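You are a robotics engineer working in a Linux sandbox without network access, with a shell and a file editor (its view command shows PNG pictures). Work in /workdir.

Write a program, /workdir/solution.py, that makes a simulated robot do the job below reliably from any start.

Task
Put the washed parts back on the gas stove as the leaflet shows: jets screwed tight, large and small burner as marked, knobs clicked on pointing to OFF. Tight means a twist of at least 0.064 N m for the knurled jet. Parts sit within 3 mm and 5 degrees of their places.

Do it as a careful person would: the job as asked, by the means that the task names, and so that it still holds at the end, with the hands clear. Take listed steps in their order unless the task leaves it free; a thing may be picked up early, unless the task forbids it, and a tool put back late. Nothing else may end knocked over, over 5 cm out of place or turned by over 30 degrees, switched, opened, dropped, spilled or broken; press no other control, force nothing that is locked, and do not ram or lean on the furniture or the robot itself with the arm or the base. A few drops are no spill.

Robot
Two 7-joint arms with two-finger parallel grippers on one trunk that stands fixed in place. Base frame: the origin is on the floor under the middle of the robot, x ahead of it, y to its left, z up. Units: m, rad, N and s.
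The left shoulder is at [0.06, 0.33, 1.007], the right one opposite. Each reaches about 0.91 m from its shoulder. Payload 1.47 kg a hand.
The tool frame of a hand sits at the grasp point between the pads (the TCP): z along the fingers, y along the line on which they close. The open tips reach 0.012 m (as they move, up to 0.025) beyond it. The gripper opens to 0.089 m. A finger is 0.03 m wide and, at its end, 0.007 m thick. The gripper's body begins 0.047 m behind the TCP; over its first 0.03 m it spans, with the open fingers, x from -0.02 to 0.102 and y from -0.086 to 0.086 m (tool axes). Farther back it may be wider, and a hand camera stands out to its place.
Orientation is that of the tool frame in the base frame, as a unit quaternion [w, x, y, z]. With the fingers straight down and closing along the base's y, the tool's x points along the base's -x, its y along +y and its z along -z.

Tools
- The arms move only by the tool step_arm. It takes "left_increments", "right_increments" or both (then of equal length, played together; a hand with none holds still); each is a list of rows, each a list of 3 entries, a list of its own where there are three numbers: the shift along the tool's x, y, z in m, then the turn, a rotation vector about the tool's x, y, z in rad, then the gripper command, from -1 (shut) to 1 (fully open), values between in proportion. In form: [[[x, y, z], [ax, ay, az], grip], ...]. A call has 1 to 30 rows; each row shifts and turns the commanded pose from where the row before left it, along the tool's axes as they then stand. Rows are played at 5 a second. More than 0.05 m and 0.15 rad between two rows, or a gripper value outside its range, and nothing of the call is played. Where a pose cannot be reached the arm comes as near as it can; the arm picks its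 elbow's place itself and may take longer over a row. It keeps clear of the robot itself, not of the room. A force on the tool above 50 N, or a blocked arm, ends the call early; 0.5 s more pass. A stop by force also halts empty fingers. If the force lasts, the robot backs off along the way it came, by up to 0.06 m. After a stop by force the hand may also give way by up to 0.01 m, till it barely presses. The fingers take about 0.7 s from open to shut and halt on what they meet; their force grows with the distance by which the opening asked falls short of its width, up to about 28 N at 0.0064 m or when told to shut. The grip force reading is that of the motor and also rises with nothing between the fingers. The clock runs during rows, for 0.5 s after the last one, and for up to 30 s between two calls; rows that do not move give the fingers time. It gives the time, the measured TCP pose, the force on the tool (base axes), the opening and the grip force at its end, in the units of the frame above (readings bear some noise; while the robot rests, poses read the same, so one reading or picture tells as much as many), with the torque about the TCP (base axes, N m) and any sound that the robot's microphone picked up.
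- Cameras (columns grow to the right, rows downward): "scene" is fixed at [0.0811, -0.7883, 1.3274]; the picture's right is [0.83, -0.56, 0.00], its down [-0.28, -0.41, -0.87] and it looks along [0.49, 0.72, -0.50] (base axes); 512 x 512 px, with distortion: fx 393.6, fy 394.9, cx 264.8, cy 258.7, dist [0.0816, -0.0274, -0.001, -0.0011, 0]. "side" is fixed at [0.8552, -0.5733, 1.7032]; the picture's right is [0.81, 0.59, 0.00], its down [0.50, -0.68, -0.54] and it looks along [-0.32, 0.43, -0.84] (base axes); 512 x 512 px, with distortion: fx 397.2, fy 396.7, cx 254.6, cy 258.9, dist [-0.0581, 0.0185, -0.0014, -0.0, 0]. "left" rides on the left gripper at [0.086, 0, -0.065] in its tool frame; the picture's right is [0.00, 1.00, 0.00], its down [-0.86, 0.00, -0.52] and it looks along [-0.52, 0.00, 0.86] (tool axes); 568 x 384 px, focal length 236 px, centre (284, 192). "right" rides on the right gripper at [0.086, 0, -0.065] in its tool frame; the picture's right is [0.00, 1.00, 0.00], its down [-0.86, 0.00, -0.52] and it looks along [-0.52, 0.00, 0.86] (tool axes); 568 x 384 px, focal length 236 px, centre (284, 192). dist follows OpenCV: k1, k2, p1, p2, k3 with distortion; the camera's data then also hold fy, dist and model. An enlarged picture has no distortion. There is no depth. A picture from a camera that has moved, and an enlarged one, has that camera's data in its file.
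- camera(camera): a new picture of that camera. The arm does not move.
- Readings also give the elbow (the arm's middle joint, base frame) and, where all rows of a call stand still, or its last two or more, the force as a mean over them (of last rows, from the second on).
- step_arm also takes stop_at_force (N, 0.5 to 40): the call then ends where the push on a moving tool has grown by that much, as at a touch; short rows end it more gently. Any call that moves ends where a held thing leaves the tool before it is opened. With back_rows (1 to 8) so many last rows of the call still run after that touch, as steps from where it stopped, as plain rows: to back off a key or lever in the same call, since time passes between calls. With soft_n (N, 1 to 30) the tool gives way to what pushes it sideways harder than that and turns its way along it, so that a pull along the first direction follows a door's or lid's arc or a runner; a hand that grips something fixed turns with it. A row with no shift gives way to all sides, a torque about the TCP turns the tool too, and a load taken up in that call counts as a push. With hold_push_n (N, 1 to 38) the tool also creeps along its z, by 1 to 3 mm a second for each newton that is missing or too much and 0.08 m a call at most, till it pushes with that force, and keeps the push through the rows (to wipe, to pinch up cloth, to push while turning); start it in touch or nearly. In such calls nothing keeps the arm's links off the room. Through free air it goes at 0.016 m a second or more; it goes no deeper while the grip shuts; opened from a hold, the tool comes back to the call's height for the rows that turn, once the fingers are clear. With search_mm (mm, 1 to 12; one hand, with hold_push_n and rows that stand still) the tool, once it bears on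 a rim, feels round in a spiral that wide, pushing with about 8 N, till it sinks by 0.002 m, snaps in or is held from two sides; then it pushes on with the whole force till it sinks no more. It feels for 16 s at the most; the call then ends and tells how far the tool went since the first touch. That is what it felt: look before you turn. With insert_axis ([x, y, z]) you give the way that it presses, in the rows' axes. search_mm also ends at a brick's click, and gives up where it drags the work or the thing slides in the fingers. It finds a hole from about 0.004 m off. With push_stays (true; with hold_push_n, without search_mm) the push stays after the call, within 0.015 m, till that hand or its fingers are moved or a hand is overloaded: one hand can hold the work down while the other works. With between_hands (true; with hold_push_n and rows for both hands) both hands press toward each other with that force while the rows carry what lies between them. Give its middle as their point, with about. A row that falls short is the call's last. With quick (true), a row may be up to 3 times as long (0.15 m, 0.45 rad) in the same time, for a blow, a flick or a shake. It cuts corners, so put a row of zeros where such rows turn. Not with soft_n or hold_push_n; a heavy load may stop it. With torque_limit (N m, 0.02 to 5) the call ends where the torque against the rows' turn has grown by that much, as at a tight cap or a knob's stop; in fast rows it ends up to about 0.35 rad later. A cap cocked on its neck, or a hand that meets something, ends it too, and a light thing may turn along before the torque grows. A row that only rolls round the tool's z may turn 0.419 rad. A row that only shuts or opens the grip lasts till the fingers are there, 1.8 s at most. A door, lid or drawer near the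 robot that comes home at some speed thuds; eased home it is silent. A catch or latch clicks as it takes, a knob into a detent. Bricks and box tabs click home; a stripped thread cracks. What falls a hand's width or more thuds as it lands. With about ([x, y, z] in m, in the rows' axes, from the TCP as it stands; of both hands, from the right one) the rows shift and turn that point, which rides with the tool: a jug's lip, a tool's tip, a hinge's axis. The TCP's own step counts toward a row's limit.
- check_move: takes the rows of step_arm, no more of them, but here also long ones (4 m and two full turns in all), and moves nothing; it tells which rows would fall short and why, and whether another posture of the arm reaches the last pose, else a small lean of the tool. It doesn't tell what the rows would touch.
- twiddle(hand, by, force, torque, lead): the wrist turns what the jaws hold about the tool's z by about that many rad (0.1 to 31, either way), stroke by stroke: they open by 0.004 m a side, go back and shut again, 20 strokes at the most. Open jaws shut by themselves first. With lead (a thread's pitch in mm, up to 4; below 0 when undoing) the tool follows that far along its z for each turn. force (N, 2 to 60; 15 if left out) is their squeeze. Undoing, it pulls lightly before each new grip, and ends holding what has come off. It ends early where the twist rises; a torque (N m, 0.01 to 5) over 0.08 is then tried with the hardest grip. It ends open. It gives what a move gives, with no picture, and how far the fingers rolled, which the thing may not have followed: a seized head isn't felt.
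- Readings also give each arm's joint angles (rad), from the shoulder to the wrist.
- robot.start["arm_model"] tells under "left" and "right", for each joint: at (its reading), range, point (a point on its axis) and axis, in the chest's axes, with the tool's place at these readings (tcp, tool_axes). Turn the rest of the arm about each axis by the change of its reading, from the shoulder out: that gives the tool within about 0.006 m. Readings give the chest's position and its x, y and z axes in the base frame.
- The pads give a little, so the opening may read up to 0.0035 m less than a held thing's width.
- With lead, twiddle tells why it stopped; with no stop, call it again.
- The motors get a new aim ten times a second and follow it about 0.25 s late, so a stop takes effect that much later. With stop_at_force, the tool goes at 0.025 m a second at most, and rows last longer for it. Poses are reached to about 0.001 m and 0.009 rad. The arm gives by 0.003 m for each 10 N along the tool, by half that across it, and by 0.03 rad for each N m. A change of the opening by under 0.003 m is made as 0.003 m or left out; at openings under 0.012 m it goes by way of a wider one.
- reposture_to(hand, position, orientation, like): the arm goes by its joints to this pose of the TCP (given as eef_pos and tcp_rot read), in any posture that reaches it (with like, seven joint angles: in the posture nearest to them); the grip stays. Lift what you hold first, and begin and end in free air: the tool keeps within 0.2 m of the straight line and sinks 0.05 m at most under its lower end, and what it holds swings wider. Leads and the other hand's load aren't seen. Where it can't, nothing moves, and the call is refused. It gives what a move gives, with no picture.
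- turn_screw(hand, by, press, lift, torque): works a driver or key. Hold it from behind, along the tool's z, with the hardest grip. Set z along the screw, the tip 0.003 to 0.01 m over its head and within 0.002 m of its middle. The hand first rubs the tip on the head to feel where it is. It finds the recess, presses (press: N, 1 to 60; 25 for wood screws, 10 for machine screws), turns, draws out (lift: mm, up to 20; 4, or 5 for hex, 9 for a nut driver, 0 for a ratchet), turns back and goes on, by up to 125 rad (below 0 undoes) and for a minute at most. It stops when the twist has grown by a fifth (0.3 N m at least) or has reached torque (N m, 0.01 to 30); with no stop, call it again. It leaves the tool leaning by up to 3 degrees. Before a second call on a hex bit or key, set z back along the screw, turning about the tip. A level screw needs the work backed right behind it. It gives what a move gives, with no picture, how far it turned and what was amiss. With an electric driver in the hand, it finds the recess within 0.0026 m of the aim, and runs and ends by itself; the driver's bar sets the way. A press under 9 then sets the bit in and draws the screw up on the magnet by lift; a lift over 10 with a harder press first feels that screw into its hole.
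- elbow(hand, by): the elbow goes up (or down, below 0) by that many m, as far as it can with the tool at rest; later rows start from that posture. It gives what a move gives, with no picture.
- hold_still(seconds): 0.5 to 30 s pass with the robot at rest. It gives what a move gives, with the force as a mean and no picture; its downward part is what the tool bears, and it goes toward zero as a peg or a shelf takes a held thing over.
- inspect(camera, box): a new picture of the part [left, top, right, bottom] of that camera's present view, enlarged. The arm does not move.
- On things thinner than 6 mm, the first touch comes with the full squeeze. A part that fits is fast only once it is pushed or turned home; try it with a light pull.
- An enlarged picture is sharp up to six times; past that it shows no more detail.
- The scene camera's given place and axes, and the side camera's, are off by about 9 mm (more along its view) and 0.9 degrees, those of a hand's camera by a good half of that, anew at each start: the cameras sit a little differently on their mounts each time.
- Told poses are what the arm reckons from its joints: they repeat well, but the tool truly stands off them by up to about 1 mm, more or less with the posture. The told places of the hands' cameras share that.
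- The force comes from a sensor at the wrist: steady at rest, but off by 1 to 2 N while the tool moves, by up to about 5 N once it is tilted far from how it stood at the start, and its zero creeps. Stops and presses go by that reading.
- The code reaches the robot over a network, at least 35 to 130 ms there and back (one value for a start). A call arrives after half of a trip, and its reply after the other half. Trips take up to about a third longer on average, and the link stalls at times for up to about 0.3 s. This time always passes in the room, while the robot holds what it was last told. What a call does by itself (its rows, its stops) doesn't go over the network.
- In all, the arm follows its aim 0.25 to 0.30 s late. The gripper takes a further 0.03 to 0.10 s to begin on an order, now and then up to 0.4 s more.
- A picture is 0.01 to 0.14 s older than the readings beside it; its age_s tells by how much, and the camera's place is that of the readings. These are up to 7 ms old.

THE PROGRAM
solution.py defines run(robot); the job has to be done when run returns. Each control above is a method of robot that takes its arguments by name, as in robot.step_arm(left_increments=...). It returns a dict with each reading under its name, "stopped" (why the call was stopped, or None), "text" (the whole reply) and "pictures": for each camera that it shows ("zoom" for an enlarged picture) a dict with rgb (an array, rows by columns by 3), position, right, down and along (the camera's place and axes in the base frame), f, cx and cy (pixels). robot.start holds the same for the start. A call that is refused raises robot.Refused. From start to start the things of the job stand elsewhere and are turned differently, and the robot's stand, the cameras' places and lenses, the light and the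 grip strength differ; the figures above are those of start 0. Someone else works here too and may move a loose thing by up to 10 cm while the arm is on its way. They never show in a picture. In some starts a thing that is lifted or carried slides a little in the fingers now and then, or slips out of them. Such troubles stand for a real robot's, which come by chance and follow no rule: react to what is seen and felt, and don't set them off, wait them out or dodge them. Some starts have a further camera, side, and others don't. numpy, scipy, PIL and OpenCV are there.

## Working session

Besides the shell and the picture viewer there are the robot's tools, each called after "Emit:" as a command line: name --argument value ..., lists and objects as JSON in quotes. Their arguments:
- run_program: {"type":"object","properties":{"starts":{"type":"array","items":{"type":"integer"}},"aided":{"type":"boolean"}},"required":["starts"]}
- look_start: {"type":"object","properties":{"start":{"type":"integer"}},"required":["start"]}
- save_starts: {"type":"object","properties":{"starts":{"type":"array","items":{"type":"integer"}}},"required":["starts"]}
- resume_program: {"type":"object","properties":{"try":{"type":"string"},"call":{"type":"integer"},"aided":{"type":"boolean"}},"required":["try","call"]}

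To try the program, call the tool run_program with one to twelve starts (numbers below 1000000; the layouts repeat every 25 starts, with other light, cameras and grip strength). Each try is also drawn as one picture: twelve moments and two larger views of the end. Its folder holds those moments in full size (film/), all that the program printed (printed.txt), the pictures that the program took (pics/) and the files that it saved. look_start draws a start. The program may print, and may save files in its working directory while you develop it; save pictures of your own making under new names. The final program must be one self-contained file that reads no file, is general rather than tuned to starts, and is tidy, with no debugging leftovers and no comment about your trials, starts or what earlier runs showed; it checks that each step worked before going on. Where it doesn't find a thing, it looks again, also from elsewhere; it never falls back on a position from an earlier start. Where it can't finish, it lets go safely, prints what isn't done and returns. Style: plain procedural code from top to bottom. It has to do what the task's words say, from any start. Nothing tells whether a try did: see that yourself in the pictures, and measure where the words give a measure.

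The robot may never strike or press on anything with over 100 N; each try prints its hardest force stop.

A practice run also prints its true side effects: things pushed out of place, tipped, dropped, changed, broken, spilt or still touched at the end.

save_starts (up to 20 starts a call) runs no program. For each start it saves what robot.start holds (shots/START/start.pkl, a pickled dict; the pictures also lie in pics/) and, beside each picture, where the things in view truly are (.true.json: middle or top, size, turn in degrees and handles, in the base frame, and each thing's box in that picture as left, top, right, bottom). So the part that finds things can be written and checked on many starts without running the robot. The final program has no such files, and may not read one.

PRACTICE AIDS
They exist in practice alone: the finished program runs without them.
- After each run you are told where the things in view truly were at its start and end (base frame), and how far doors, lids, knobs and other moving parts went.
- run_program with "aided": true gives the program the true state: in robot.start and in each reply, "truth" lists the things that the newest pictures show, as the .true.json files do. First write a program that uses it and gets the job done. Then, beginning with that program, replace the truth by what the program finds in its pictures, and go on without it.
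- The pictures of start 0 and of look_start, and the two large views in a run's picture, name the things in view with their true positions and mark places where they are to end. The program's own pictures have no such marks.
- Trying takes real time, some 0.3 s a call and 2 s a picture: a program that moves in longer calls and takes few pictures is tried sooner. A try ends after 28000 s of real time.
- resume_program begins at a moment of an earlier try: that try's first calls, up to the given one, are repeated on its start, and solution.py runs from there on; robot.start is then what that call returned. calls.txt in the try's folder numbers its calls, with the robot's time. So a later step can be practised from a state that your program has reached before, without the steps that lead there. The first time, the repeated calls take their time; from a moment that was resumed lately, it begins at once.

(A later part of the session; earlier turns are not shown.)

```bash
cd /workdir && cat p7_handle.py
```

```text
# ---------------------------------------------------------------- handling parts

def carried(hand):
    """The held part, in the base frame."""
    part = hand["holds"]
    return dict(kind=part["kind"], pos=hand["at"] + hand["axes"] @ part["pos"], rot=hand["axes"] @ part["rot"])


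def forget(scene, part):
    scene["parts"] = [other for other in scene["parts"] if other is not part]


def aloft(scene, hand, poses, floor):
    """The poses, raised to a level at which the hand and its load pass over the floor and all that stands higher."""
    ground = height_map(scene, 0.012)
    ground["heights"] = np.maximum(ground["heights"], floor)
    cloud = hand_cloud(round(hand["opening"], 3), round((hand["grip"] + 1) * FULL_OPENING / 2, 3))
    if hand["holds"]:
        cloud = np.vstack([cloud, placed(hand["holds"], MODELS[hand["holds"]["kind"]]["cloud"])])
    level = min(pos[2] for pos, _ in poses)
    while True:
        raised = [(within_reach(hand, np.r_[pos[:2], max(pos[2], level)], rot), rot) for pos, rot in poses]
        lack = HEADROOM - min(clearance(ground, cloud, *pose) for pose in raised)
        if lack < MM or level > scene["stove"]["pos"][2] + 0.16:
            return raised
        level += min(lack, 0.02)


def way_across(scene, hand, pos, rot):
    """Poses that lead to above a pose, clear of the things under them and with the wrist well bent."""
    far = apart(pos, hand["pos"]) > 0.02 or np.abs(rot - hand["rot"]).max() > 0.3
    ways = []
    for way in ways_to(hand, pos, rot):
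        ways.append(aloft(scene, hand, way, MAT + MODELS["support"]["height"] if far else TABLE))
        if not far or least_bend(hand, ways[-1]) > min(18, least_bend(hand, [ways[-1][0], ways[-1][-1]]) - 2):
            return ways[-1]
    return max(ways, key=lambda way: least_bend(hand, way))


def travel(scene, hand, pos, rot):
    """Go up, across and down toward a pose, but stay clear above all that is known to be there."""
    for retry in (False, True):
        unwind(hand, 0 if retry else 0.3 if apart(pos, hand["pos"]) > 0.1 else 1.0)
        across = way_across(scene, hand, pos, rot)
        end = aloft(scene, hand, [(pos, rot)], TABLE)[0][0]
        try:
            follow(hand, line(hand, np.r_[hand["pos"][:2], across[0][0][2]], step=0.012), across)
            if hand["pos"][2] > end[2] + MM:
                if not feel(hand, end, 6, 5 * MM):
                    raise Trouble("the %s hand met something on its way down" % hand["name"])
                follow(hand, [(hand["pos"], hand["rot"])])
            return
        except Trouble:
            if retry or hand["reply"]["stopped"]:
                raise


def descend(hand, goal, force):
    """Set the TCP plumb over a goal and feel down to it. Returns by how much it stays above."""
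    goal_told = goal + hand["pos"] - hand["at"]
    if apart(goal, hand["at"]) > 0.3 * MM:
        move(hand, np.r_[goal_told[:2], hand["pos"][2]], step=0.005)
        goal_told = goal + hand["pos"] - hand["at"]
    if hand["at"][2] - goal[2] < 0.012 or feel(hand, goal_told + UP * 0.006, force, 3 * MM):
        feel(hand, goal_told, force, MM)
    return hand["at"][2] - goal[2]


def let_go(scene, hand, gap=0.005):
    """Open shut jaws by the gap on each side, draw them straight up clear of everything, and open them wide."""
    hand["holds"] = None
    if hand["grip"] == -1:
        set_jaws(hand, min(hand["opening"] + 2 * gap, FULL_OPENING))
    play(hand, line(hand, hand["pos"] + UP * 0.015, step=0.005))
    travel(scene, hand, hand["pos"], hand["rot"])
    hand["grip"] = 1.0
    travel(scene, hand, hand["pos"], hand["rot"])


def picture_of(hand, part):
    return photograph(hand, middle(part), MODELS[part["kind"]]["radius"] + 0.016)


def hidden(scene, part, eye):
    """Whether the stove hides much of a part from the eye."""
    return behind_stove(scene["stove"], placed(part, MODELS[part["kind"]]["points"]), eye).mean() > 0.25


def visit(scene, hand, part, rot):
    """Picture a part from where it lies ahead of the open fingers, turned as near to rot as reach and sight allow."""
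    sight = np.array([-0.26, 0.0, 0.97]) * (0.14 + MODELS[part["kind"]]["radius"])

    def cost(other):
        awkward = strain(hand, middle(part) - other @ (CAMERA_AT + sight), other) > 2.5
        return np.linalg.norm(other - rot) + 4 * awkward + 8 * hidden(scene, part, middle(part) - other @ sight)

    others = [tool_rot(heading_of(rot) + spin, tilt) for spin in range(-90, 91, 30) for tilt in (0, 15, 30, 40)]
    best = min([rot] + others, key=cost)
    travel(scene, hand, middle(part) - best @ (CAMERA_AT + sight), best)
    return picture_of(hand, part)


def locate(part, views):
    """A part's exact pose from close views; where the views allow it, it stands or lies level."""
    free = refit(part, views, 0.005, [3 * MM] * 3 + [0.1] * 3)
    axis = free["rot"][:, 2]
    spin = swing(axis, unit(axis * (UP if abs(axis[2]) > 0.7 else 1 - UP)))
    level = dict(free, pos=middle(free) + spin @ (free["pos"] - middle(free)), rot=spin @ free["rot"])
    level = fit([level], views, 0.8 * MM, [3 * MM] * 3 + [0, 0, 0.1])
    trace(dict(name=" "), "locate", free, level)
    return level if level["score"] > 0.75 * free["score"] else free


def measure_hold(hand):
    """Find how the part lies in the fingers; it may have swung or slid there."""
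    part = carried(hand)
    kind, axes, makeshift = part["kind"], hand["axes"], hand["holds"]["taken"]["grasp"]["makeshift"]
    if hand["opening"] < hand["holds"]["width"] / 2:
        raise Trouble("the %s slipped out of the fingers" % kind)
    view = picture_of(hand, part)
    pinch = hand["at"] + axes[:, 2] * (tip_reach(hand["opening"]) - 3 * MM)
    swung = [dict(part, pos=pinch + spin @ (part["pos"] - pinch), rot=spin @ part["rot"])
             for spin in turn(np.outer([0, 0.08, -0.08, 0.17, -0.17], axes[:, 0 if kind == "dish" else 1]))]
    slid = [[guess] + sightings(guess, view, 0.012, 2, level=False) for guess in swung]
    if kind == "dish":
        found = fit(sum(slid, []), [view], 0.8 * MM, [3 * MM] * 3 + [0.1, 0.1, 0], axes)
    else:
        shifts = [3 * MM, 1.5 * MM, MM]
        free = fit(sum(slid, []), [view], 0.8 * MM, shifts + [0.005, 0.1, 0.2 if makeshift else 0.005], axes)
        found = fit(slid[0], [view], 0.8 * MM, shifts + [0.003] * 3, axes)
        trace(hand, "locate", free, found)
        found = found if found["score"] > 0.93 * free["score"] else free
    trace(hand, "!hold", found, "moved", (middle(found) - middle(part)) @ axes / MM, np.degrees(Rotation.from_matrix(found["rot"] @ part["rot"].T).as_rotvec() @ axes))
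    if found["score"] < LIKELY[family(kind)]:
        raise Trouble("the %s does not lie in the fingers as it should" % kind)
    hand["holds"].update(pos=(found["pos"] - hand["at"]) @ axes, rot=axes.T @ found["rot"])
    if kind == "jet" and not makeshift:
        hand["centre"] = middle(hand["holds"])[1]


def approach(scene, part, seat):
    """Bring a hand over a part and find its exact pose. Returns the plan for taking it."""
    kind = part["kind"]
    plan = plan_for(scene, part, seat)
    take_turn(scene, plan["hand"])
    views = [visit(scene, plan["hand"], part, plan["rot"])]
    found = identify(kind, views[0], np.r_[middle(part)[:2], lowest(part)], 0.015, attitudes(kind, True) + [part["rot"]])
    trace(plan["hand"], "!look", found)
    if found["score"] > (LIKELY if apart(middle(found), middle(part)) < 0.006 else SURE)[family(kind)]:
        part.update(grounded(scene, locate(found, views), views[0]))
        plan = plan_for(scene, part, seat)
        hand = plan["hand"]
        if hand is not scene["busy"]:
            take_turn(scene, hand)
            views = [visit(scene, hand, part, plan["rot"])]
        travel(scene, hand, plan["pos"], plan["rot"])
        if hidden(scene, part, hand["at"] + hand["axes"] @ CAMERA_AT):
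            views.append(visit(scene, hand, part, tool_rot(heading_of(plan["rot"]), 40)))
        else:
            views.append(picture_of(hand, part))
        found = refit(part, views[1:], 0.005, [2 * MM] * 3 + [0.05] * 3)
        trace(hand, "!near", found)
        if found["score"] > LIKELY[family(kind)]:
            if locate(found, views)["score"] < 0.65 * found["score"]:
                views = views[-1:]
            part.update(grounded(scene, locate(found, views), views[0]))
            trace(hand, "!hover", part)
            pose = best_pose(hand, part, plan["grasp"], surroundings(scene, [part]), slack=2, steady=5)
            return dict(plan, **pose) if pose["cost"] < np.inf else plan_for(scene, part, seat)
    forget(scene, part)
    raise Trouble("the %s is not where it was" % kind)


def take(scene, part, plan):
    """Pick a part up as planned, and find how it lies in the fingers."""
    kind, hand, grasp = part["kind"], plan["hand"], plan["grasp"]
    width = grasp["width"]
    take_turn(scene, hand)
    hand["grip"] = grip_for(width + 2 * plan["gap"])
    travel(scene, hand, plan["pos"], plan["rot"])
    if descend(hand, plan["pos"], 4) > 1.5 * MM:
        raise Trouble("the fingers met something on their way to the %s" % kind)
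    set_jaws(hand, 0)
    if not max(-4 * MM, -width / 2) < hand["opening"] - width < 3.5 * MM:
        set_jaws(hand, width + 2 * plan["gap"])
        raise Trouble("the fingers did not close on the %s" % kind)
    pos = (plan["pos"] - hand["at"]) @ hand["axes"] * [1, 0, 1] - grasp["pos"] @ grasp["rot"]
    hand["holds"] = dict(kind=kind, pos=pos, rot=grasp["rot"].T, width=width, origin=part, taken=plan)
    forget(scene, part)
    lift = max(0.02 + MODELS[kind]["radius"] / 3 + part.get("entry", 0), scene["stove"]["pos"][2] - lowest(part))
    if not feel(hand, hand["pos"] + UP * lift, 8, 5 * MM) and hand["reply"]["stopped"]:
        let_go(scene, hand, plan["gap"])
        raise Trouble("the %s did not come up with the hand" % kind)
    follow(hand, [(hand["pos"], hand["rot"])])
    measure_hold(hand)


def pose_over(scene, hand, target, steady):
    """The tool pose at which the held part lies at the target."""
    part = hand["holds"]
    grasp = dict(pos=-part["pos"] @ part["rot"], rot=part["rot"].T, width=part["width"], makeshift=False)
    pose = best_pose(hand, target, grasp, surroundings(scene, [target.get("on")]), slack=3, steady=steady)
    if pose["cost"] == np.inf:
        raise Trouble("the %s cannot be brought to its place as it is held" % target["kind"])
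    return pose


def sight_seat(scene, hand, seat):
    """Correct the seat by a picture of the piece that the held part goes on."""
    kind, mate = seat["kind"], seat["on"]
    pose = pose_over(scene, hand, seat, 0)
    ahead = unit(np.cross(UP, pose["rot"][:, 1]))
    back = LOOK_BACK.get(kind, max(MODELS[kind]["radius"] + MODELS[mate["kind"]]["radius"] + 0.01, 0.045))
    beside = pose["rot"][:, 1] * ((seat["pos"] - pose["pos"]) @ pose["rot"][:, 1])
    travel(scene, hand, pose["pos"] + UP * seat["entry"] + beside - ahead * back, pose["rot"])
    found = refit(mate, [picture_of(hand, mate)], 0.006, [3 * MM] * 2 + [0] * 4)
    trace(hand, "!mate", found, (found["pos"] - mate["pos"]) / MM)
    if found["score"] < 0.25:
        forget(scene, mate)
        raise Trouble("the %s that the %s goes on is not seen in its place" % (mate["kind"], kind))
    mate["pos"] = found["pos"]
    seat["pos"] = np.r_[found["pos"][:2], seat["pos"][2]]


def press_on(hand, goal):
    """Push the held knob down its stem toward the goal till it snaps on. Returns whether it withstands a light pull."""
    idle, lag = hand["force"], hand["pos"] - hand["at"]
    for _ in range(35):
        push = hand["force"] - idle
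        if "heard: snap" in hand["reply"]["text"] or push[2] > (36 if hand["at"][2] - goal[2] < 0.005 else 24):
            break
        follow(hand, [(hand["pos"] + np.r_[0.2 * push[:2], -2] * MM, hand["rot"])], free=False)
    rest = hand["at"] + lag
    follow(hand, line(hand, rest + UP * 3.5 * MM, step=0.003), free=False)
    pull = idle[2] - hand["force"][2]
    trace(hand, "pressed", push, (rest - lag - goal) / MM, pull)
    if pull > 2:
        follow(hand, line(hand, rest), free=False)
    return pull > 2


def lower(scene, hand, target):
    """Bring the held part plumb over the target and down onto it. Returns the jaws' room there, or None if it jams."""
    for _ in range(3):
        pose = pose_over(scene, hand, target, 5)
        travel(scene, hand, pose["pos"], pose["rot"])
        measure_hold(hand)
        if carried(hand)["rot"][:, 2] @ target["rot"][:, 2] > np.cos(np.radians(1.2)):
            break
    goal = hand["at"] + target["pos"] - carried(hand)["pos"]
    if target["kind"] == "knob" and "on" in target:
        descend(hand, goal + UP * (target["entry"] + 2 * MM), 5)
        down = press_on(hand, goal)
    else:
        down = descend(hand, goal - UP * 3 * MM, 5) < (5.2 if "on" in target else 9) * MM
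    trace(hand, "!down", carried(hand), (hand["at"] - goal) / MM, down)
    return pose["gap"] if down else None


def put(scene, hand, target):
    """Set the held part down at a seat or stopover. Returns the part as it should now lie."""
    if "on" in target:
        sight_seat(scene, hand, target)
    for nudge in NUDGES:
        gap = lower(scene, hand, dict(target, pos=target["pos"] + np.r_[nudge, 0] * MM))
        if gap:
            end = target.get("ends", target)
            part = dict(kind=end["kind"], pos=end["pos"], rot=end["rot"], seated=False)
            scene["parts"].append(part)
            let_go(scene, hand, gap)
            return part
        move(hand, hand["pos"] + UP * (0.008 + target.get("entry", 0)), step=0.005)
    raise Trouble("the %s does not go down into its place" % target["kind"])


def sits_in(part, seat):
    offset = part["pos"] - seat["pos"]
    yaw = np.degrees(np.arctan2(*(seat["rot"].T @ part["rot"])[1::-1, 0]))
    copies = dict(knob=1, support=4).get(part["kind"], 360)
    rim = MODELS[part["kind"]]["radius"] * np.sin(np.radians(min(lean(part["rot"]), 90)))
    level = lean(part["rot"]) < 4.5 or rim + np.clip(offset[2], -2 * MM, 0) < 1.6 * MM
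    return (level and np.linalg.norm(offset[:2]) < 4 * MM and -6 * MM < offset[2] < 2.3 * MM
            and abs(wrapped(yaw * copies)) < 4.5 * copies)


def check_seat(scene, hand, part, seat):
    """Look from where the hand is and from farther off whether the part sits in its seat, or else where it lies."""
    kind = part["kind"]
    views = [picture_of(hand, seat), visit(scene, hand, seat, hand["rot"])]
    found = locate(part, views)
    if merit(found, views[1]) < LIKELY[family(kind)] or not sits_in(found, seat):
        found = locate(identify(kind, views[1], seat["pos"], 0.02, attitudes(kind, True)), views)
    if kind == "knob":
        found = with_pointer(found, views[1])
    part.update(found, seated=sits_in(found, seat), entry=seat["entry"])
    trace(hand, "!placed", part, (part["pos"] - seat["pos"]) / MM, merit(found, views[1]), part["seated"])
    if merit(found, views[1]) < (LIKELY if part["seated"] else SURE)[family(kind)]:
        forget(scene, part)


def go_and_check(scene, part, seat):
    hand = scene["hands"][int(in_stove_frame(scene, seat["pos"])[1] < 0)]
    take_turn(scene, hand)
    rot = tool_rot(outward(hand, seat["pos"]), 0)
    travel(scene, hand, aimed(middle(seat), rot, 0.14), rot)
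    check_seat(scene, hand, part, seat)


def stroke(hand, jet, grasp, half):
    """Tool positions and rotations that turn a jet in from `half` degrees before to as many past the arm's heading."""
    spins = np.linspace(half, -half, int(half / 4) + 1)
    rots = turn(np.outer(np.radians(outward(hand, jet["pos"]) + spins), UP))
    sink = np.outer(spins - half, UP) * JET_PITCH / 360
    return jet["pos"] + rots @ (grasp["pos"] - grasp["rot"][:, 1] * hand["centre"]) + sink, rots @ grasp["rot"]


def tighten(scene, jet):
    """Screw a jet home, stroke by stroke, until it keeps stalling the turn and the fingers slip round it."""
    def cost(way):
        hand, grasp, half = way
        return grasp["cost"] + 60 / half + strain(hand, *stroke(hand, jet, grasp, half)).max() + 2 * (hand is not scene["busy"])

    upright = [grasp for grasp in grasps("jet") if grasp["rot"][2, 2] < -0.8]
    hand, grasp, half = min(itertools.product(scene["hands"], upright, (60, 45, 30)), key=cost)
    if hand is not scene["busy"]:
        take_turn(scene, hand)
        views = [visit(scene, hand, jet, tool_rot(outward(hand, jet["pos"]), 10))]
        jet.update(refit(jet, views, 0.004, [2 * MM] * 2 + [0] * 4))
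    poss, rots = stroke(hand, jet, grasp, half)
    poses = list(zip(poss, rots))
    trace(hand, "strokes", half, grasp["cost"], grasp["pos"], tilt_of(grasp["rot"]), strain(hand, poss, rots).max(), hand["centre"])
    wide = grasp["width"] + 0.012
    hand["grip"] = grip_for(wide)
    travel(scene, hand, *poses[0])
    if descend(hand, poss[0], 4) > 1.5 * MM:
        raise Trouble("the fingers met something on their way to the jet")
    stalls = []
    while not jet.get("tight") and len(stalls) * 2 * half < 360 * (JET_TURNS + 2.5):
        resync(hand)
        if np.linalg.norm(hand["at"] - poss[0]) > 0.7 * MM:
            follow(hand, poses[:1], free=False)
        set_jaws(hand, 0)
        if hand["opening"] < grasp["width"] - 4 * MM:
            break
        play(hand, poses[1:], torque_limit=TIGHT)
        reached = np.argmax((rots * hand["axes"]).sum(axis=(1, 2)))
        stalls.append(reached < len(poses) / 2)
        trace(hand, "twist", stalls[-1], reached, hand["force"], hand["torque"])
        if reached < len(poses) - 1:
            follow(hand, poses[reached:], free=False)
        set_jaws(hand, wide)
        follow(hand, poses[-2::-1], free=False)
        jet["tight"] = sum(stalls[180 * JET_TURNS // half:]) >= 2
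    trace(hand, "tight", jet.get("tight"), np.int32(stalls).tolist())
    let_go(scene, hand)
    if not jet.get("tight"):
        forget(scene, jet)
        raise Trouble("the jet does not get tight")


# ---------------------------------------------------------------- the job

def seated_at(scene, kind, fixed):
    """The part of this kind that is known to sit at a post or stem, if any."""
    for part in scene["parts"]:
        if part["kind"] == kind and part["seated"] and apart(part["pos"], fixed["pos"]) < 0.01:
            return part
    return None


def done(scene, kind, fixed):
    part = seated_at(scene, kind, fixed)
    return part is not None and part.get("tight", kind != "jet")


def choose(scene, seat):
    """The loose part to bring to a seat: one that is on the stove already, or else the nearest."""
    loose = [part for part in scene["parts"] if part["kind"] == seat["kind"] and not part["seated"]]
    if not loose:
        raise Trouble("the %s was not found" % seat["kind"])
    side = np.sign(in_stove_frame(scene, seat["pos"])[1])
    return min(loose, key=lambda part: (lowest(part) < scene["stove"]["pos"][2] - 0.02, -side * part["pos"][1]))


def advance(scene, kind, fixed):
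    """Take the next step toward having a part of this kind in its place at a post or stem."""
    seat = seat_for(scene, kind, fixed)
    if missing(scene, kind):
        survey(scene, STOCK, FIRST_SEARCH)
    if missing(scene, kind) and not any(overlapping(seat, part) for part in scene["parts"] if part["kind"] == kind):
        scene["parts"].append(dict(kind=kind, pos=seat["pos"], rot=seat["rot"], seated=False))
        go_and_check(scene, scene["parts"][-1], seat)
    if not seated_at(scene, kind, fixed):
        survey(scene, [kind], WIDE_SEARCH, near=scene["mishap"])
        part = choose(scene, seat)
        plan = approach(scene, part, seat)
        take(scene, part, plan)
        part = put(scene, plan["hand"], plan["target"])
        if plan["target"] is seat:
            check_seat(scene, plan["hand"], part, seat)
    if kind == "jet" and seated_at(scene, kind, fixed):
        tighten(scene, seated_at(scene, kind, fixed))


def recover(scene):
    """After trouble: put back what the hand still holds, get it clear, and forget what may have been moved."""
    hand = scene["busy"]
    resync(hand)
    play(hand, [(hand["pos"], hand["rot"])] * 4)
    part = hand["holds"]
    if scene["latest"]:
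        scene["mishap"] = hand["at"]
    if part and hand["opening"] > part["width"] / 2:
        pose = part["taken"]
        travel(scene, hand, pose["pos"], pose["rot"])
        descend(hand, pose["pos"] - UP * 2 * MM, 4)
        scene["parts"].append(part["origin"])
    let_go(scene, hand)
    level = scene["stove"]["pos"][2] - 0.02
    scene["parts"] = [part for part in scene["parts"] if part["seated"] or lowest(part) > level]


def assemble(scene, jobs):
    """Work through the jobs in their order, taking up again any that has come undone."""
    tries = [0] * len(jobs)
    while not all(done(scene, *job) for job in jobs):
        k = [done(scene, *job) for job in jobs].index(False)
        tries[k] += 1
        if tries[k] > MAX_TRIES:
            raise Trouble("the %s could not be put in its place" % jobs[k][0])
        scene["latest"] = []
        try:
            advance(scene, *jobs[k])
            scene["failed"] = []
        except (Trouble, scene["busy"]["robot"].Refused) as trouble:
            print("Trying again:", trouble)
            trace(scene["busy"], "TROUBLE", trouble)
            scene["failed"] += scene["latest"]
            recover(scene)


def review(scene, jobs):
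    """Look once more at the parts that show on the finished stove. Returns whether all is done."""
    showing = [job for job in jobs if family(job[0]) in ("cap", "support", "knob")]
    for kind, fixed in sorted(showing, key=lambda job: -job[1]["pos"][1] * scene["busy"]["side"]):
        go_and_check(scene, seated_at(scene, kind, fixed), seat_for(scene, kind, fixed))
    return all(done(scene, *job) for job in jobs)


def withdraw(scene):
    """Set down whatever the hand still holds right where it is, and take the hand away."""
    hand = scene["busy"]
    if hand["holds"]:
        feel(hand, np.r_[hand["pos"][:2], scene["stove"]["pos"][2] + TABLE], 4, 3 * MM)
    if hand["grip"] < 1:
        let_go(scene, hand)
    park(hand)


def run(robot):
    hands = [make_hand(robot, "left"), make_hand(robot, "right")]
    scene = dict(hands=hands, parts=[], busy=hands[1], failed=[], mishap=None)
    jobs = []
    try:
        park(hands[0])
        find_stove(scene, hands[1])
        align(scene)
        sizes = read_labels(scene, hands[0])
        for name, (size, post, stem) in itertools.product(SEATS, zip(sizes, POSTS, STEMS)):
            fixed = fixture(scene, "stem", stem) if name == "knob" else fixture(scene, "post", post)
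            jobs.append((name if name in STOCK else size + " " + name, fixed))
        for _ in range(3):
            assemble(scene, jobs)
            if review(scene, jobs):
                break
    except (Trouble, robot.Refused) as trouble:
        print("Stopped:", trouble)
        trace(scene["busy"], "STOPPED", trouble)
    try:
        withdraw(scene)
    except (Trouble, robot.Refused) as trouble:
        print("The hand could not be taken away:", trouble)
    undone = ["%s on the %s" % (kind, "left" if in_stove_frame(scene, fixed["pos"])[1] > 0 else "right")
              for kind, fixed in jobs if not done(scene, kind, fixed)]
    if undone or not jobs:
        print("Not done:", ", ".join(undone) or "everything")
    else:
        print("All parts are back on the stove.")
```

```bash
cd /workdir && cat p2_vision.py
```

```text
# ---------------------------------------------------------------- geometry

def turn(vector):
    return Rotation.from_rotvec(vector).as_matrix()


def unit(v):
    return v / np.maximum(np.linalg.norm(v, axis=-1, keepdims=True), 1e-12)


def swing(a, b):
    """The shortest rotation that takes direction a to direction b."""
    axis = np.cross(a, b)
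    if np.linalg.norm(axis) < 1e-9:
        return np.eye(3) if a @ b > 0 else turn(np.pi * unit(np.cross(a, [0.6, 0.8, 0.1])))
    return turn(unit(axis) * np.arctan2(np.linalg.norm(axis), a @ b))


def lean(rot):
    """Angle in degrees between a part's axis and the vertical."""
    return np.degrees(np.arccos(np.clip(rot[2, 2], -1, 1)))


def tip_reach(opening):
    """How far the finger tips reach beyond the TCP at this opening."""
    return np.sqrt(0.055 ** 2 - (opening / 2 - 0.009) ** 2) - 0.030


def lattice(low, high, step):
    """Points that fill a box, its faces included."""
    ticks = [np.linspace(a, b, int(np.ceil(abs(b - a) / step - 1e-6)) + 1) for a, b in zip(low, high)]
    return np.stack(np.meshgrid(*ticks), axis=-1).reshape(-1, 3)


def make_model(shape):
    """Edge points with their tangents, and a look-up table of the solid, for one shape."""
    outline = np.array(shape["outline"], float) * MM
    radius, height = outline.max(axis=0)
    points, tangents, blocks, cloud = [], [], [], []
    for first, second in zip(outline, np.roll(outline, 1, axis=0)):
        for r, h in np.linspace(first, second, int(np.linalg.norm(first - second) / (3 * MM)) + 1, endpoint=False):
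            a = np.linspace(0, 2 * np.pi, int(r / (0.5 * MM)) + 12, endpoint=False)
            cloud.append(np.c_[r * np.cos(a), r * np.sin(a), np.full(len(a), h)])
    for r, h in outline[outline[:, 0] > 0]:
        a = np.linspace(0, 2 * np.pi, int(np.clip(90 * np.sqrt(r / radius), 16, 90)), endpoint=False)
        points.append(np.c_[r * np.cos(a), r * np.sin(a), np.full(len(a), h)])
        tangents.append(np.c_[-np.sin(a), np.cos(a), np.zeros(len(a))])
    copies = shape.get("copies", 1)
    for block in np.array(shape.get("blocks", []), float).reshape(-1, 3, 2) * MM:
        height = max(height, block[2, 1])
        for k in range(copies):
            spin = turn(UP * 2 * np.pi * k / copies)
            low, high = np.sort(spin @ block, axis=1).T
            blocks.append((low, high))
            cloud.append(lattice(low, high, 3 * MM))
            for axis in range(3):
                count = int((high - low)[axis] / (radius / 12))
                for corner in range(4 * (count > 1)):
                    edge = np.tile(low, (count, 1))
                    edge[:, axis] += (high - low)[axis] * (np.arange(count) + 0.5) / count
                    for other, upper in (((axis + 1) % 3, corner & 1), ((axis + 2) % 3, corner & 2)):
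                        if upper:
                            edge[:, other] = high[other]
                    points.append(edge)
                    tangents.append(np.tile(np.eye(3)[axis], (count, 1)))
    solid = np.zeros((int(height / 1e-4) + 6, int(radius / 1e-4) + 6), np.uint8)
    cv2.fillPoly(solid, [np.round(outline / 1e-4).astype(np.int32) + [0, 1]], 1)
    walls = [(a, b) for a, b in zip(outline, outline[1:]) if b[1] - a[1] > 3 * MM and abs(a[0] - b[0]) < MM]
    return dict(points=np.vstack(points), tangents=np.vstack(tangents), blocks=blocks, walls=walls,
                cloud=np.vstack(cloud), solid=cv2.erode(solid, np.ones((5, 5))) > 0, radius=radius, height=height)


MODELS = {kind: make_model(shape) for kind, shape in SHAPES.items()}


def middle(part):
    return part["pos"] + part["rot"][:, 2] * MODELS[part["kind"]]["height"] / 2


def toppled(part):
    return part["kind"].endswith("base") and lean(part["rot"]) > 55


def blocked(points, eye, low, high):
    """Which of the lines from the points to the eye pass through the box."""
    ray = eye - points + 1e-12
    a, b = (low - points) / ray, (high - points) / ray
    return np.maximum(np.minimum(a, b).max(axis=1), 0) < np.minimum(np.maximum(a, b).min(axis=1), 1)


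def behind_stove(stove, points, eye):
    """Which of the points the stove's body hides from the eye."""
    x0, x1, y0, y1, top = SLABS[-1]
    points, eye = (points - stove["pos"]) @ stove["rot"], (eye - stove["pos"]) @ stove["rot"]
    return blocked(points, eye, np.array([x0, y0, MAT]), np.array([x1, y1, top - 4 * MM]))


def visible_edges(part, view):
    """The part's edge points and tangents (base frame) that neither the part, the stove nor the fingers hide."""
    model = MODELS[part["kind"]]
    eye = (view["eye"] - part["pos"]) @ part["rot"]
    points, tangents = [model["points"]], [model["tangents"]]
    bearing, distance = np.arctan2(eye[1], eye[0]), np.hypot(eye[0], eye[1])
    for (r, h0), (_, h1) in model["walls"]:
        if distance > r + 0.15 * abs(eye[2]):
            h = np.linspace(h0, h1, 2 + int(10 * (h1 - h0) / model["radius"] * distance / np.linalg.norm(eye)))[1:-1]
            for a in bearing + np.arccos(r / distance) * np.array([-1, 1]):
                points.append(np.c_[np.full(len(h), r * np.cos(a)), np.full(len(h), r * np.sin(a)), h])
                tangents.append(np.tile(UP, (len(h), 1)))
    points, tangents = np.vstack(points), np.vstack(tangents)
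    depth = min(2 * model["radius"] + model["height"], 1.2 * model["height"] / max(abs(unit(eye)[2]), 0.05))
    ray = points[:, None] + unit(eye - points)[:, None] * (depth * np.linspace(0.1, 1, 36) ** 2)[:, None]
    rows, cols = model["solid"].shape
    seen = ~model["solid"][np.clip(ray[..., 2] / 1e-4 + 1, 0, rows - 1).astype(int),
                           np.minimum(np.hypot(ray[..., 0], ray[..., 1]) / 1e-4, cols - 1).astype(int)].any(axis=1)
    points, tangents = points[seen], tangents[seen]
    for low, high in model["blocks"]:
        seen = ~blocked(points, eye, low + 1e-4, high - 1e-4)
        points, tangents = points[seen], tangents[seen]
    points, tangents = part["pos"] + points @ part["rot"].T, tangents @ part["rot"].T
    tcp, rot = view["tool"]
    local, eye = (points - tcp) @ rot, (view["eye"] - tcp) @ rot
    half, tip = view["opening"] / 2, tip_reach(view["opening"])
    seen = ~behind_stove(view["stove"], points, view["eye"]) if view["stove"] else np.ones(len(points), bool)
    for side in (-1, 1):
        for outer, end in ((0.008, tip), (0.016, tip - 0.007), (0.045, tip - 0.04)):
            y0, y1 = sorted((side * half, side * (half + outer)))
            seen &= ~blocked(local, eye, np.array([-0.016, y0, -0.08]), np.array([0.016, y1, end]))
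    return evened(view, points[seen], tangents[seen]) if toppled(part) else (points[seen], tangents[seen])


def evened(view, points, tangents):
    """Edge points thinned out where many run the same way, so that no straight line passes for a part's rims."""
    along = project(view, points + 1e-4 * tangents) - project(view, points)
    ways = np.rint(np.arctan2(along[:, 0], -along[:, 1]) * 6 / np.pi) % 6
    groups = [np.flatnonzero(ways == way) for way in range(6)]
    keep = np.concatenate([group[::1 + len(group) // 30] for group in groups])
    return points[keep], tangents[keep]


# ---------------------------------------------------------------- pictures

def mounted(picture, mount):
    """The camera's true place and axes, given how it sits off its told mount (shift, turn)."""
    axes = Rotation.from_matrix(np.array([picture["right"], picture["down"], picture["along"]])).as_matrix()
    return np.asarray(picture["position"]) + mount[:3] @ axes, turn(mount[3:]) @ axes


def project(view, points):
    d = (points - view["eye"]) @ view["axes"].T
    return d[..., :2] / np.maximum(d[..., 2:], 1e-3) * view["f"] + view["centre"]


def on_level(view, pixels, z):
    """Where the sight lines through the pixels meet the level z."""
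    d = (np.asarray(pixels, float) - view["centre"]) / view["f"]
    ray = d @ view["axes"][:2] + view["axes"][2]
    return view["eye"] + ray * (z - view["eye"][2]) / np.minimum(ray[..., 2:], -1e-3)


def colours(view, points):
    """The picture's colours at the points; nan for those outside it."""
    pixels = project(view, points).reshape(len(points), -1, 2).astype(np.float32)
    found = cv2.remap(view["smooth"], pixels, None, cv2.INTER_LINEAR, borderValue=[np.nan] * 3)
    return found.reshape(points.shape)


def make_view(picture, hand):
    """A picture by the hand's camera with its edge points, found to a fraction of a pixel."""
    smooth = cv2.GaussianBlur(picture["rgb"].astype(np.float32), (0, 0), 0.9)
    gx, gy = cv2.Sobel(smooth, cv2.CV_32F, 1, 0) / 8, cv2.Sobel(smooth, cv2.CV_32F, 0, 1) / 8
    a, b = (gx * gx - gy * gy).sum(axis=2), 2 * (gx * gy).sum(axis=2)
    a, b = cv2.GaussianBlur(a, (0, 0), 0.6), cv2.GaussianBlur(b, (0, 0), 0.6)
    size, angle = np.sqrt(np.hypot(a, b)), np.arctan2(b, a) / 2
    normal = np.dstack([np.cos(angle), np.sin(angle)])
    grid = np.dstack(np.meshgrid(*(np.arange(n, dtype=np.float32) for n in size.shape[::-1])))
    ahead, behind = (cv2.remap(size, grid + s * normal, None, cv2.INTER_LINEAR) for s in (1, -1))
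    noise = max(float(np.median(size)), 0.5)
    ridge = (size >= ahead) & (size > behind) & (size > 2 * noise)
    ridge[:2] = ridge[-2:] = ridge[:, :2] = ridge[:, -2:] = False
    size, ahead, behind, normal = size[ridge], ahead[ridge], behind[ridge], normal[ridge]
    spots = grid[ridge] + normal * (0.5 * (behind - ahead) / (ahead + behind - 2 * size))[:, None]
    index = np.zeros(ridge.shape, np.float32)
    index[ridge] = 1 + np.arange(len(spots))
    index = np.where(ridge, index, cv2.dilate(index, np.ones((2, 2)))).astype(int)
    eye, axes = mounted(picture, hand["mount"])
    return dict(picture=picture, smooth=smooth, eye=eye + hand["bias"], axes=axes, f=picture["f"],
                centre=np.array([picture["cx"], picture["cy"]]) - 0.5, index=index,
                tool=(hand["at"], hand["axes"]), opening=hand["opening"], stove=hand["stove"],
                spots=np.vstack([[0, 0], spots]), normals=np.vstack([[1, 0], normal]),
                weights=np.r_[0, 1 - (2 * noise / size) ** 1.2])


def match_edges(view, points, tangents, spread):
    """For each model edge point: how far along its normal the picture's edges lie, and how sure that is."""
    pixels = project(view, points)
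    rows, cols = view["index"].shape
    inside = (pixels > 3).all(axis=1) & (pixels < [cols - 4, rows - 4]).all(axis=1)
    points, tangents, pixels = points[inside], tangents[inside], pixels[inside]
    along = unit(project(view, points + 1e-4 * tangents) - pixels)
    normal = np.c_[-along[:, 1], along[:, 0]]
    local = (points - view["eye"]) @ view["axes"].T
    scale = view["f"] / local[:, 2]
    sigma = max(spread * view["f"] / np.linalg.norm(local.sum(axis=0) / max(len(local), 1) + 1e-3), 0.8)
    steps = np.arange(-np.ceil(2.3 * sigma), np.ceil(2.3 * sigma) + 1)
    probe = np.rint(pixels[:, None] + normal[:, None] * steps[:, None]).astype(int)
    hit = view["index"][np.clip(probe[..., 1], 0, rows - 1), np.clip(probe[..., 0], 0, cols - 1)]
    i, j = np.nonzero(hit)
    hit = hit[i, j]
    gap = ((view["spots"][hit] - pixels[i]) * normal[i]).sum(axis=1)
    agree = (view["normals"][hit] * normal[i]).sum(axis=1) ** 2
    weight = view["weights"][hit] * agree ** 12 * np.exp(-0.5 * (gap / sigma) ** 2)
    total = np.bincount(i, weight, len(points))
    best = np.zeros(len(points))
    np.maximum.at(best, i, weight)
    offset = np.bincount(i, weight * gap, len(points)) / (total + 1e-9)
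    slope = np.c_[normal, -(normal * local[:, :2]).sum(axis=1) / local[:, 2]] @ view["axes"]
    return points, slope, offset / scale, best, scale / sigma


def edge_score(part, views):
    """Share (0 to 1) of the part's visible edges that the pictures show where they should be."""
    found = [match_edges(view, *visible_edges(part, view), 0.2 * MM)[3] for view in views]
    found = np.concatenate(found)
    return found.sum() / max(len(found), 40)


def settle(part, views, spread, slack, frame=np.eye(3)):
    """Slide a part's model onto the edges in the pictures, from about `spread` away.

    slack holds how far it may well be off along and about the frame's x, y and z."""
    part = dict(part)
    both = np.kron(np.eye(2), frame)
    firmness = both / np.maximum(np.array(slack, float), 1e-6) ** 2 @ both.T
    moved = np.zeros(6)
    while True:
        edges = [visible_edges(part, view) for view in views]
        for _ in range(3):
            centre = middle(part)
            lhs, rhs = firmness, -firmness @ moved
            for view, (points, tangents) in zip(views, edges):
                points, slope, offset, sure, sharpness = match_edges(view, points, tangents, spread)
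                jacobian = np.c_[slope, np.cross(points - centre, slope)]
                weighted = jacobian * (0.3 * sure * sharpness ** 2)[:, None]
                lhs, rhs = lhs + weighted.T @ jacobian, rhs + weighted.T @ offset
            step = 1.3 * np.linalg.solve(lhs + 0.3 * firmness, rhs)
            moved += step
            spin = turn(step[3:])
            part.update(pos=centre + step[:3] + spin @ (part["pos"] - centre), rot=spin @ part["rot"])
            edges = [(centre + step[:3] + (p - centre) @ spin.T, t @ spin.T) for p, t in edges]
        if spread < 0.16 * MM:
            part["score"] = edge_score(part, views)
            return part
        spread *= 0.55


def fit(guesses, views, spread, slack, frame=np.eye(3)):
    """The best fit from several guesses, polished by small shakes out of near misses."""
    best = max((settle(guess, views, spread, slack, frame) for guess in guesses), key=lambda p: p["score"])
    axes = views[-1]["axes"]
    for shift in np.vstack([axes[:2], -axes[:2], 3 * axes[2], -3 * axes[2]]) * 0.8 * MM:
        shift = frame @ (shift @ frame * (np.array(slack[:3]) > 0.5 * MM))
        other = settle(dict(best, pos=best["pos"] + shift), views, 0.4 * MM, slack, frame)
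        if other["score"] > best["score"]:
            best = other
    return best


def edge_maps(view, cell):
    """Coarse maps of where the picture has edges, one map for each of twelve directions."""
    store = view.setdefault("maps", {})
    if cell not in store:
        rows, cols = view["index"].shape
        maps = np.zeros((12, rows // cell + 1, cols // cell + 1), np.float32)
        u, v = np.clip((view["spots"] + 0.5) // cell, 0, None).astype(int).T
        angle = np.arctan2(view["normals"][:, 1], view["normals"][:, 0])
        for k in range(12):
            np.maximum.at(maps[k], (v, u), view["weights"] * np.cos(angle - k * np.pi / 12) ** 24)
            maps[k] = 0.75 * cv2.dilate(maps[k], np.ones((3, 3))) + 0.25 * cv2.dilate(maps[k], np.ones((2, 2)))
        store[cell] = maps
    return store[cell]


def sightings(guess, view, radius, count=1, level=True):
    """The best places, within the radius, to which the guess can be shifted to fit the picture's edges.

    With level it keeps its height; without, it keeps its distance from the camera."""
    centre = middle(guess)
    depth = (centre - view["eye"]) @ view["axes"][2]
    points, tangents = visible_edges(guess, view)
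    if len(points) < 20 or depth < 0.03:
        return []
    points, tangents = points[::1 + len(points) // 220], tangents[::1 + len(points) // 220]
    cell = max(1, int(round(0.7 * MM * view["f"] / depth)))
    maps = edge_maps(view, cell)
    pixels = project(view, points)
    along = project(view, points + 1e-4 * tangents) - pixels
    bins = np.rint(np.arctan2(along[:, 0], -along[:, 1]) * 12 / np.pi).astype(int) % 12
    home = project(view, centre)
    offsets = np.rint((pixels - home) / cell).astype(int)
    span = radius * view["f"] / depth
    u0, v0 = np.maximum((home - span) // cell, 0).astype(int)
    u1, v1 = np.minimum((home + span) // cell + 1, maps.shape[:0:-1]).astype(int)
    pad = np.abs(offsets).max()
    if u1 <= u0 or v1 <= v0 or pad > 600:
        return []
    maps = np.pad(maps, ((0, 0), (pad, pad), (pad, pad)))
    votes = np.zeros((v1 - v0, u1 - u0), np.float32)
    for k, (du, dv) in zip(bins, offsets + pad):
        votes += maps[k, v0 + dv:v1 + dv, u0 + du:u1 + du]
    votes = cv2.GaussianBlur(votes, (0, 0), 0.7) / len(bins)
    found = []
    for _ in range(count):
        _, score, _, (u, v) = cv2.minMaxLoc(votes)
        cv2.circle(votes, (u, v), 5, 0, -1)
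        pixel = (np.array([u + u0, v + v0]) + 0.5) * cell - 0.5
        if level:
            shift = on_level(view, pixel, centre[2]) - centre
        else:
            shift = (pixel - home) / view["f"] * depth @ view["axes"][:2]
        found.append(dict(guess, pos=guess["pos"] + shift, score=score))
    return found
```

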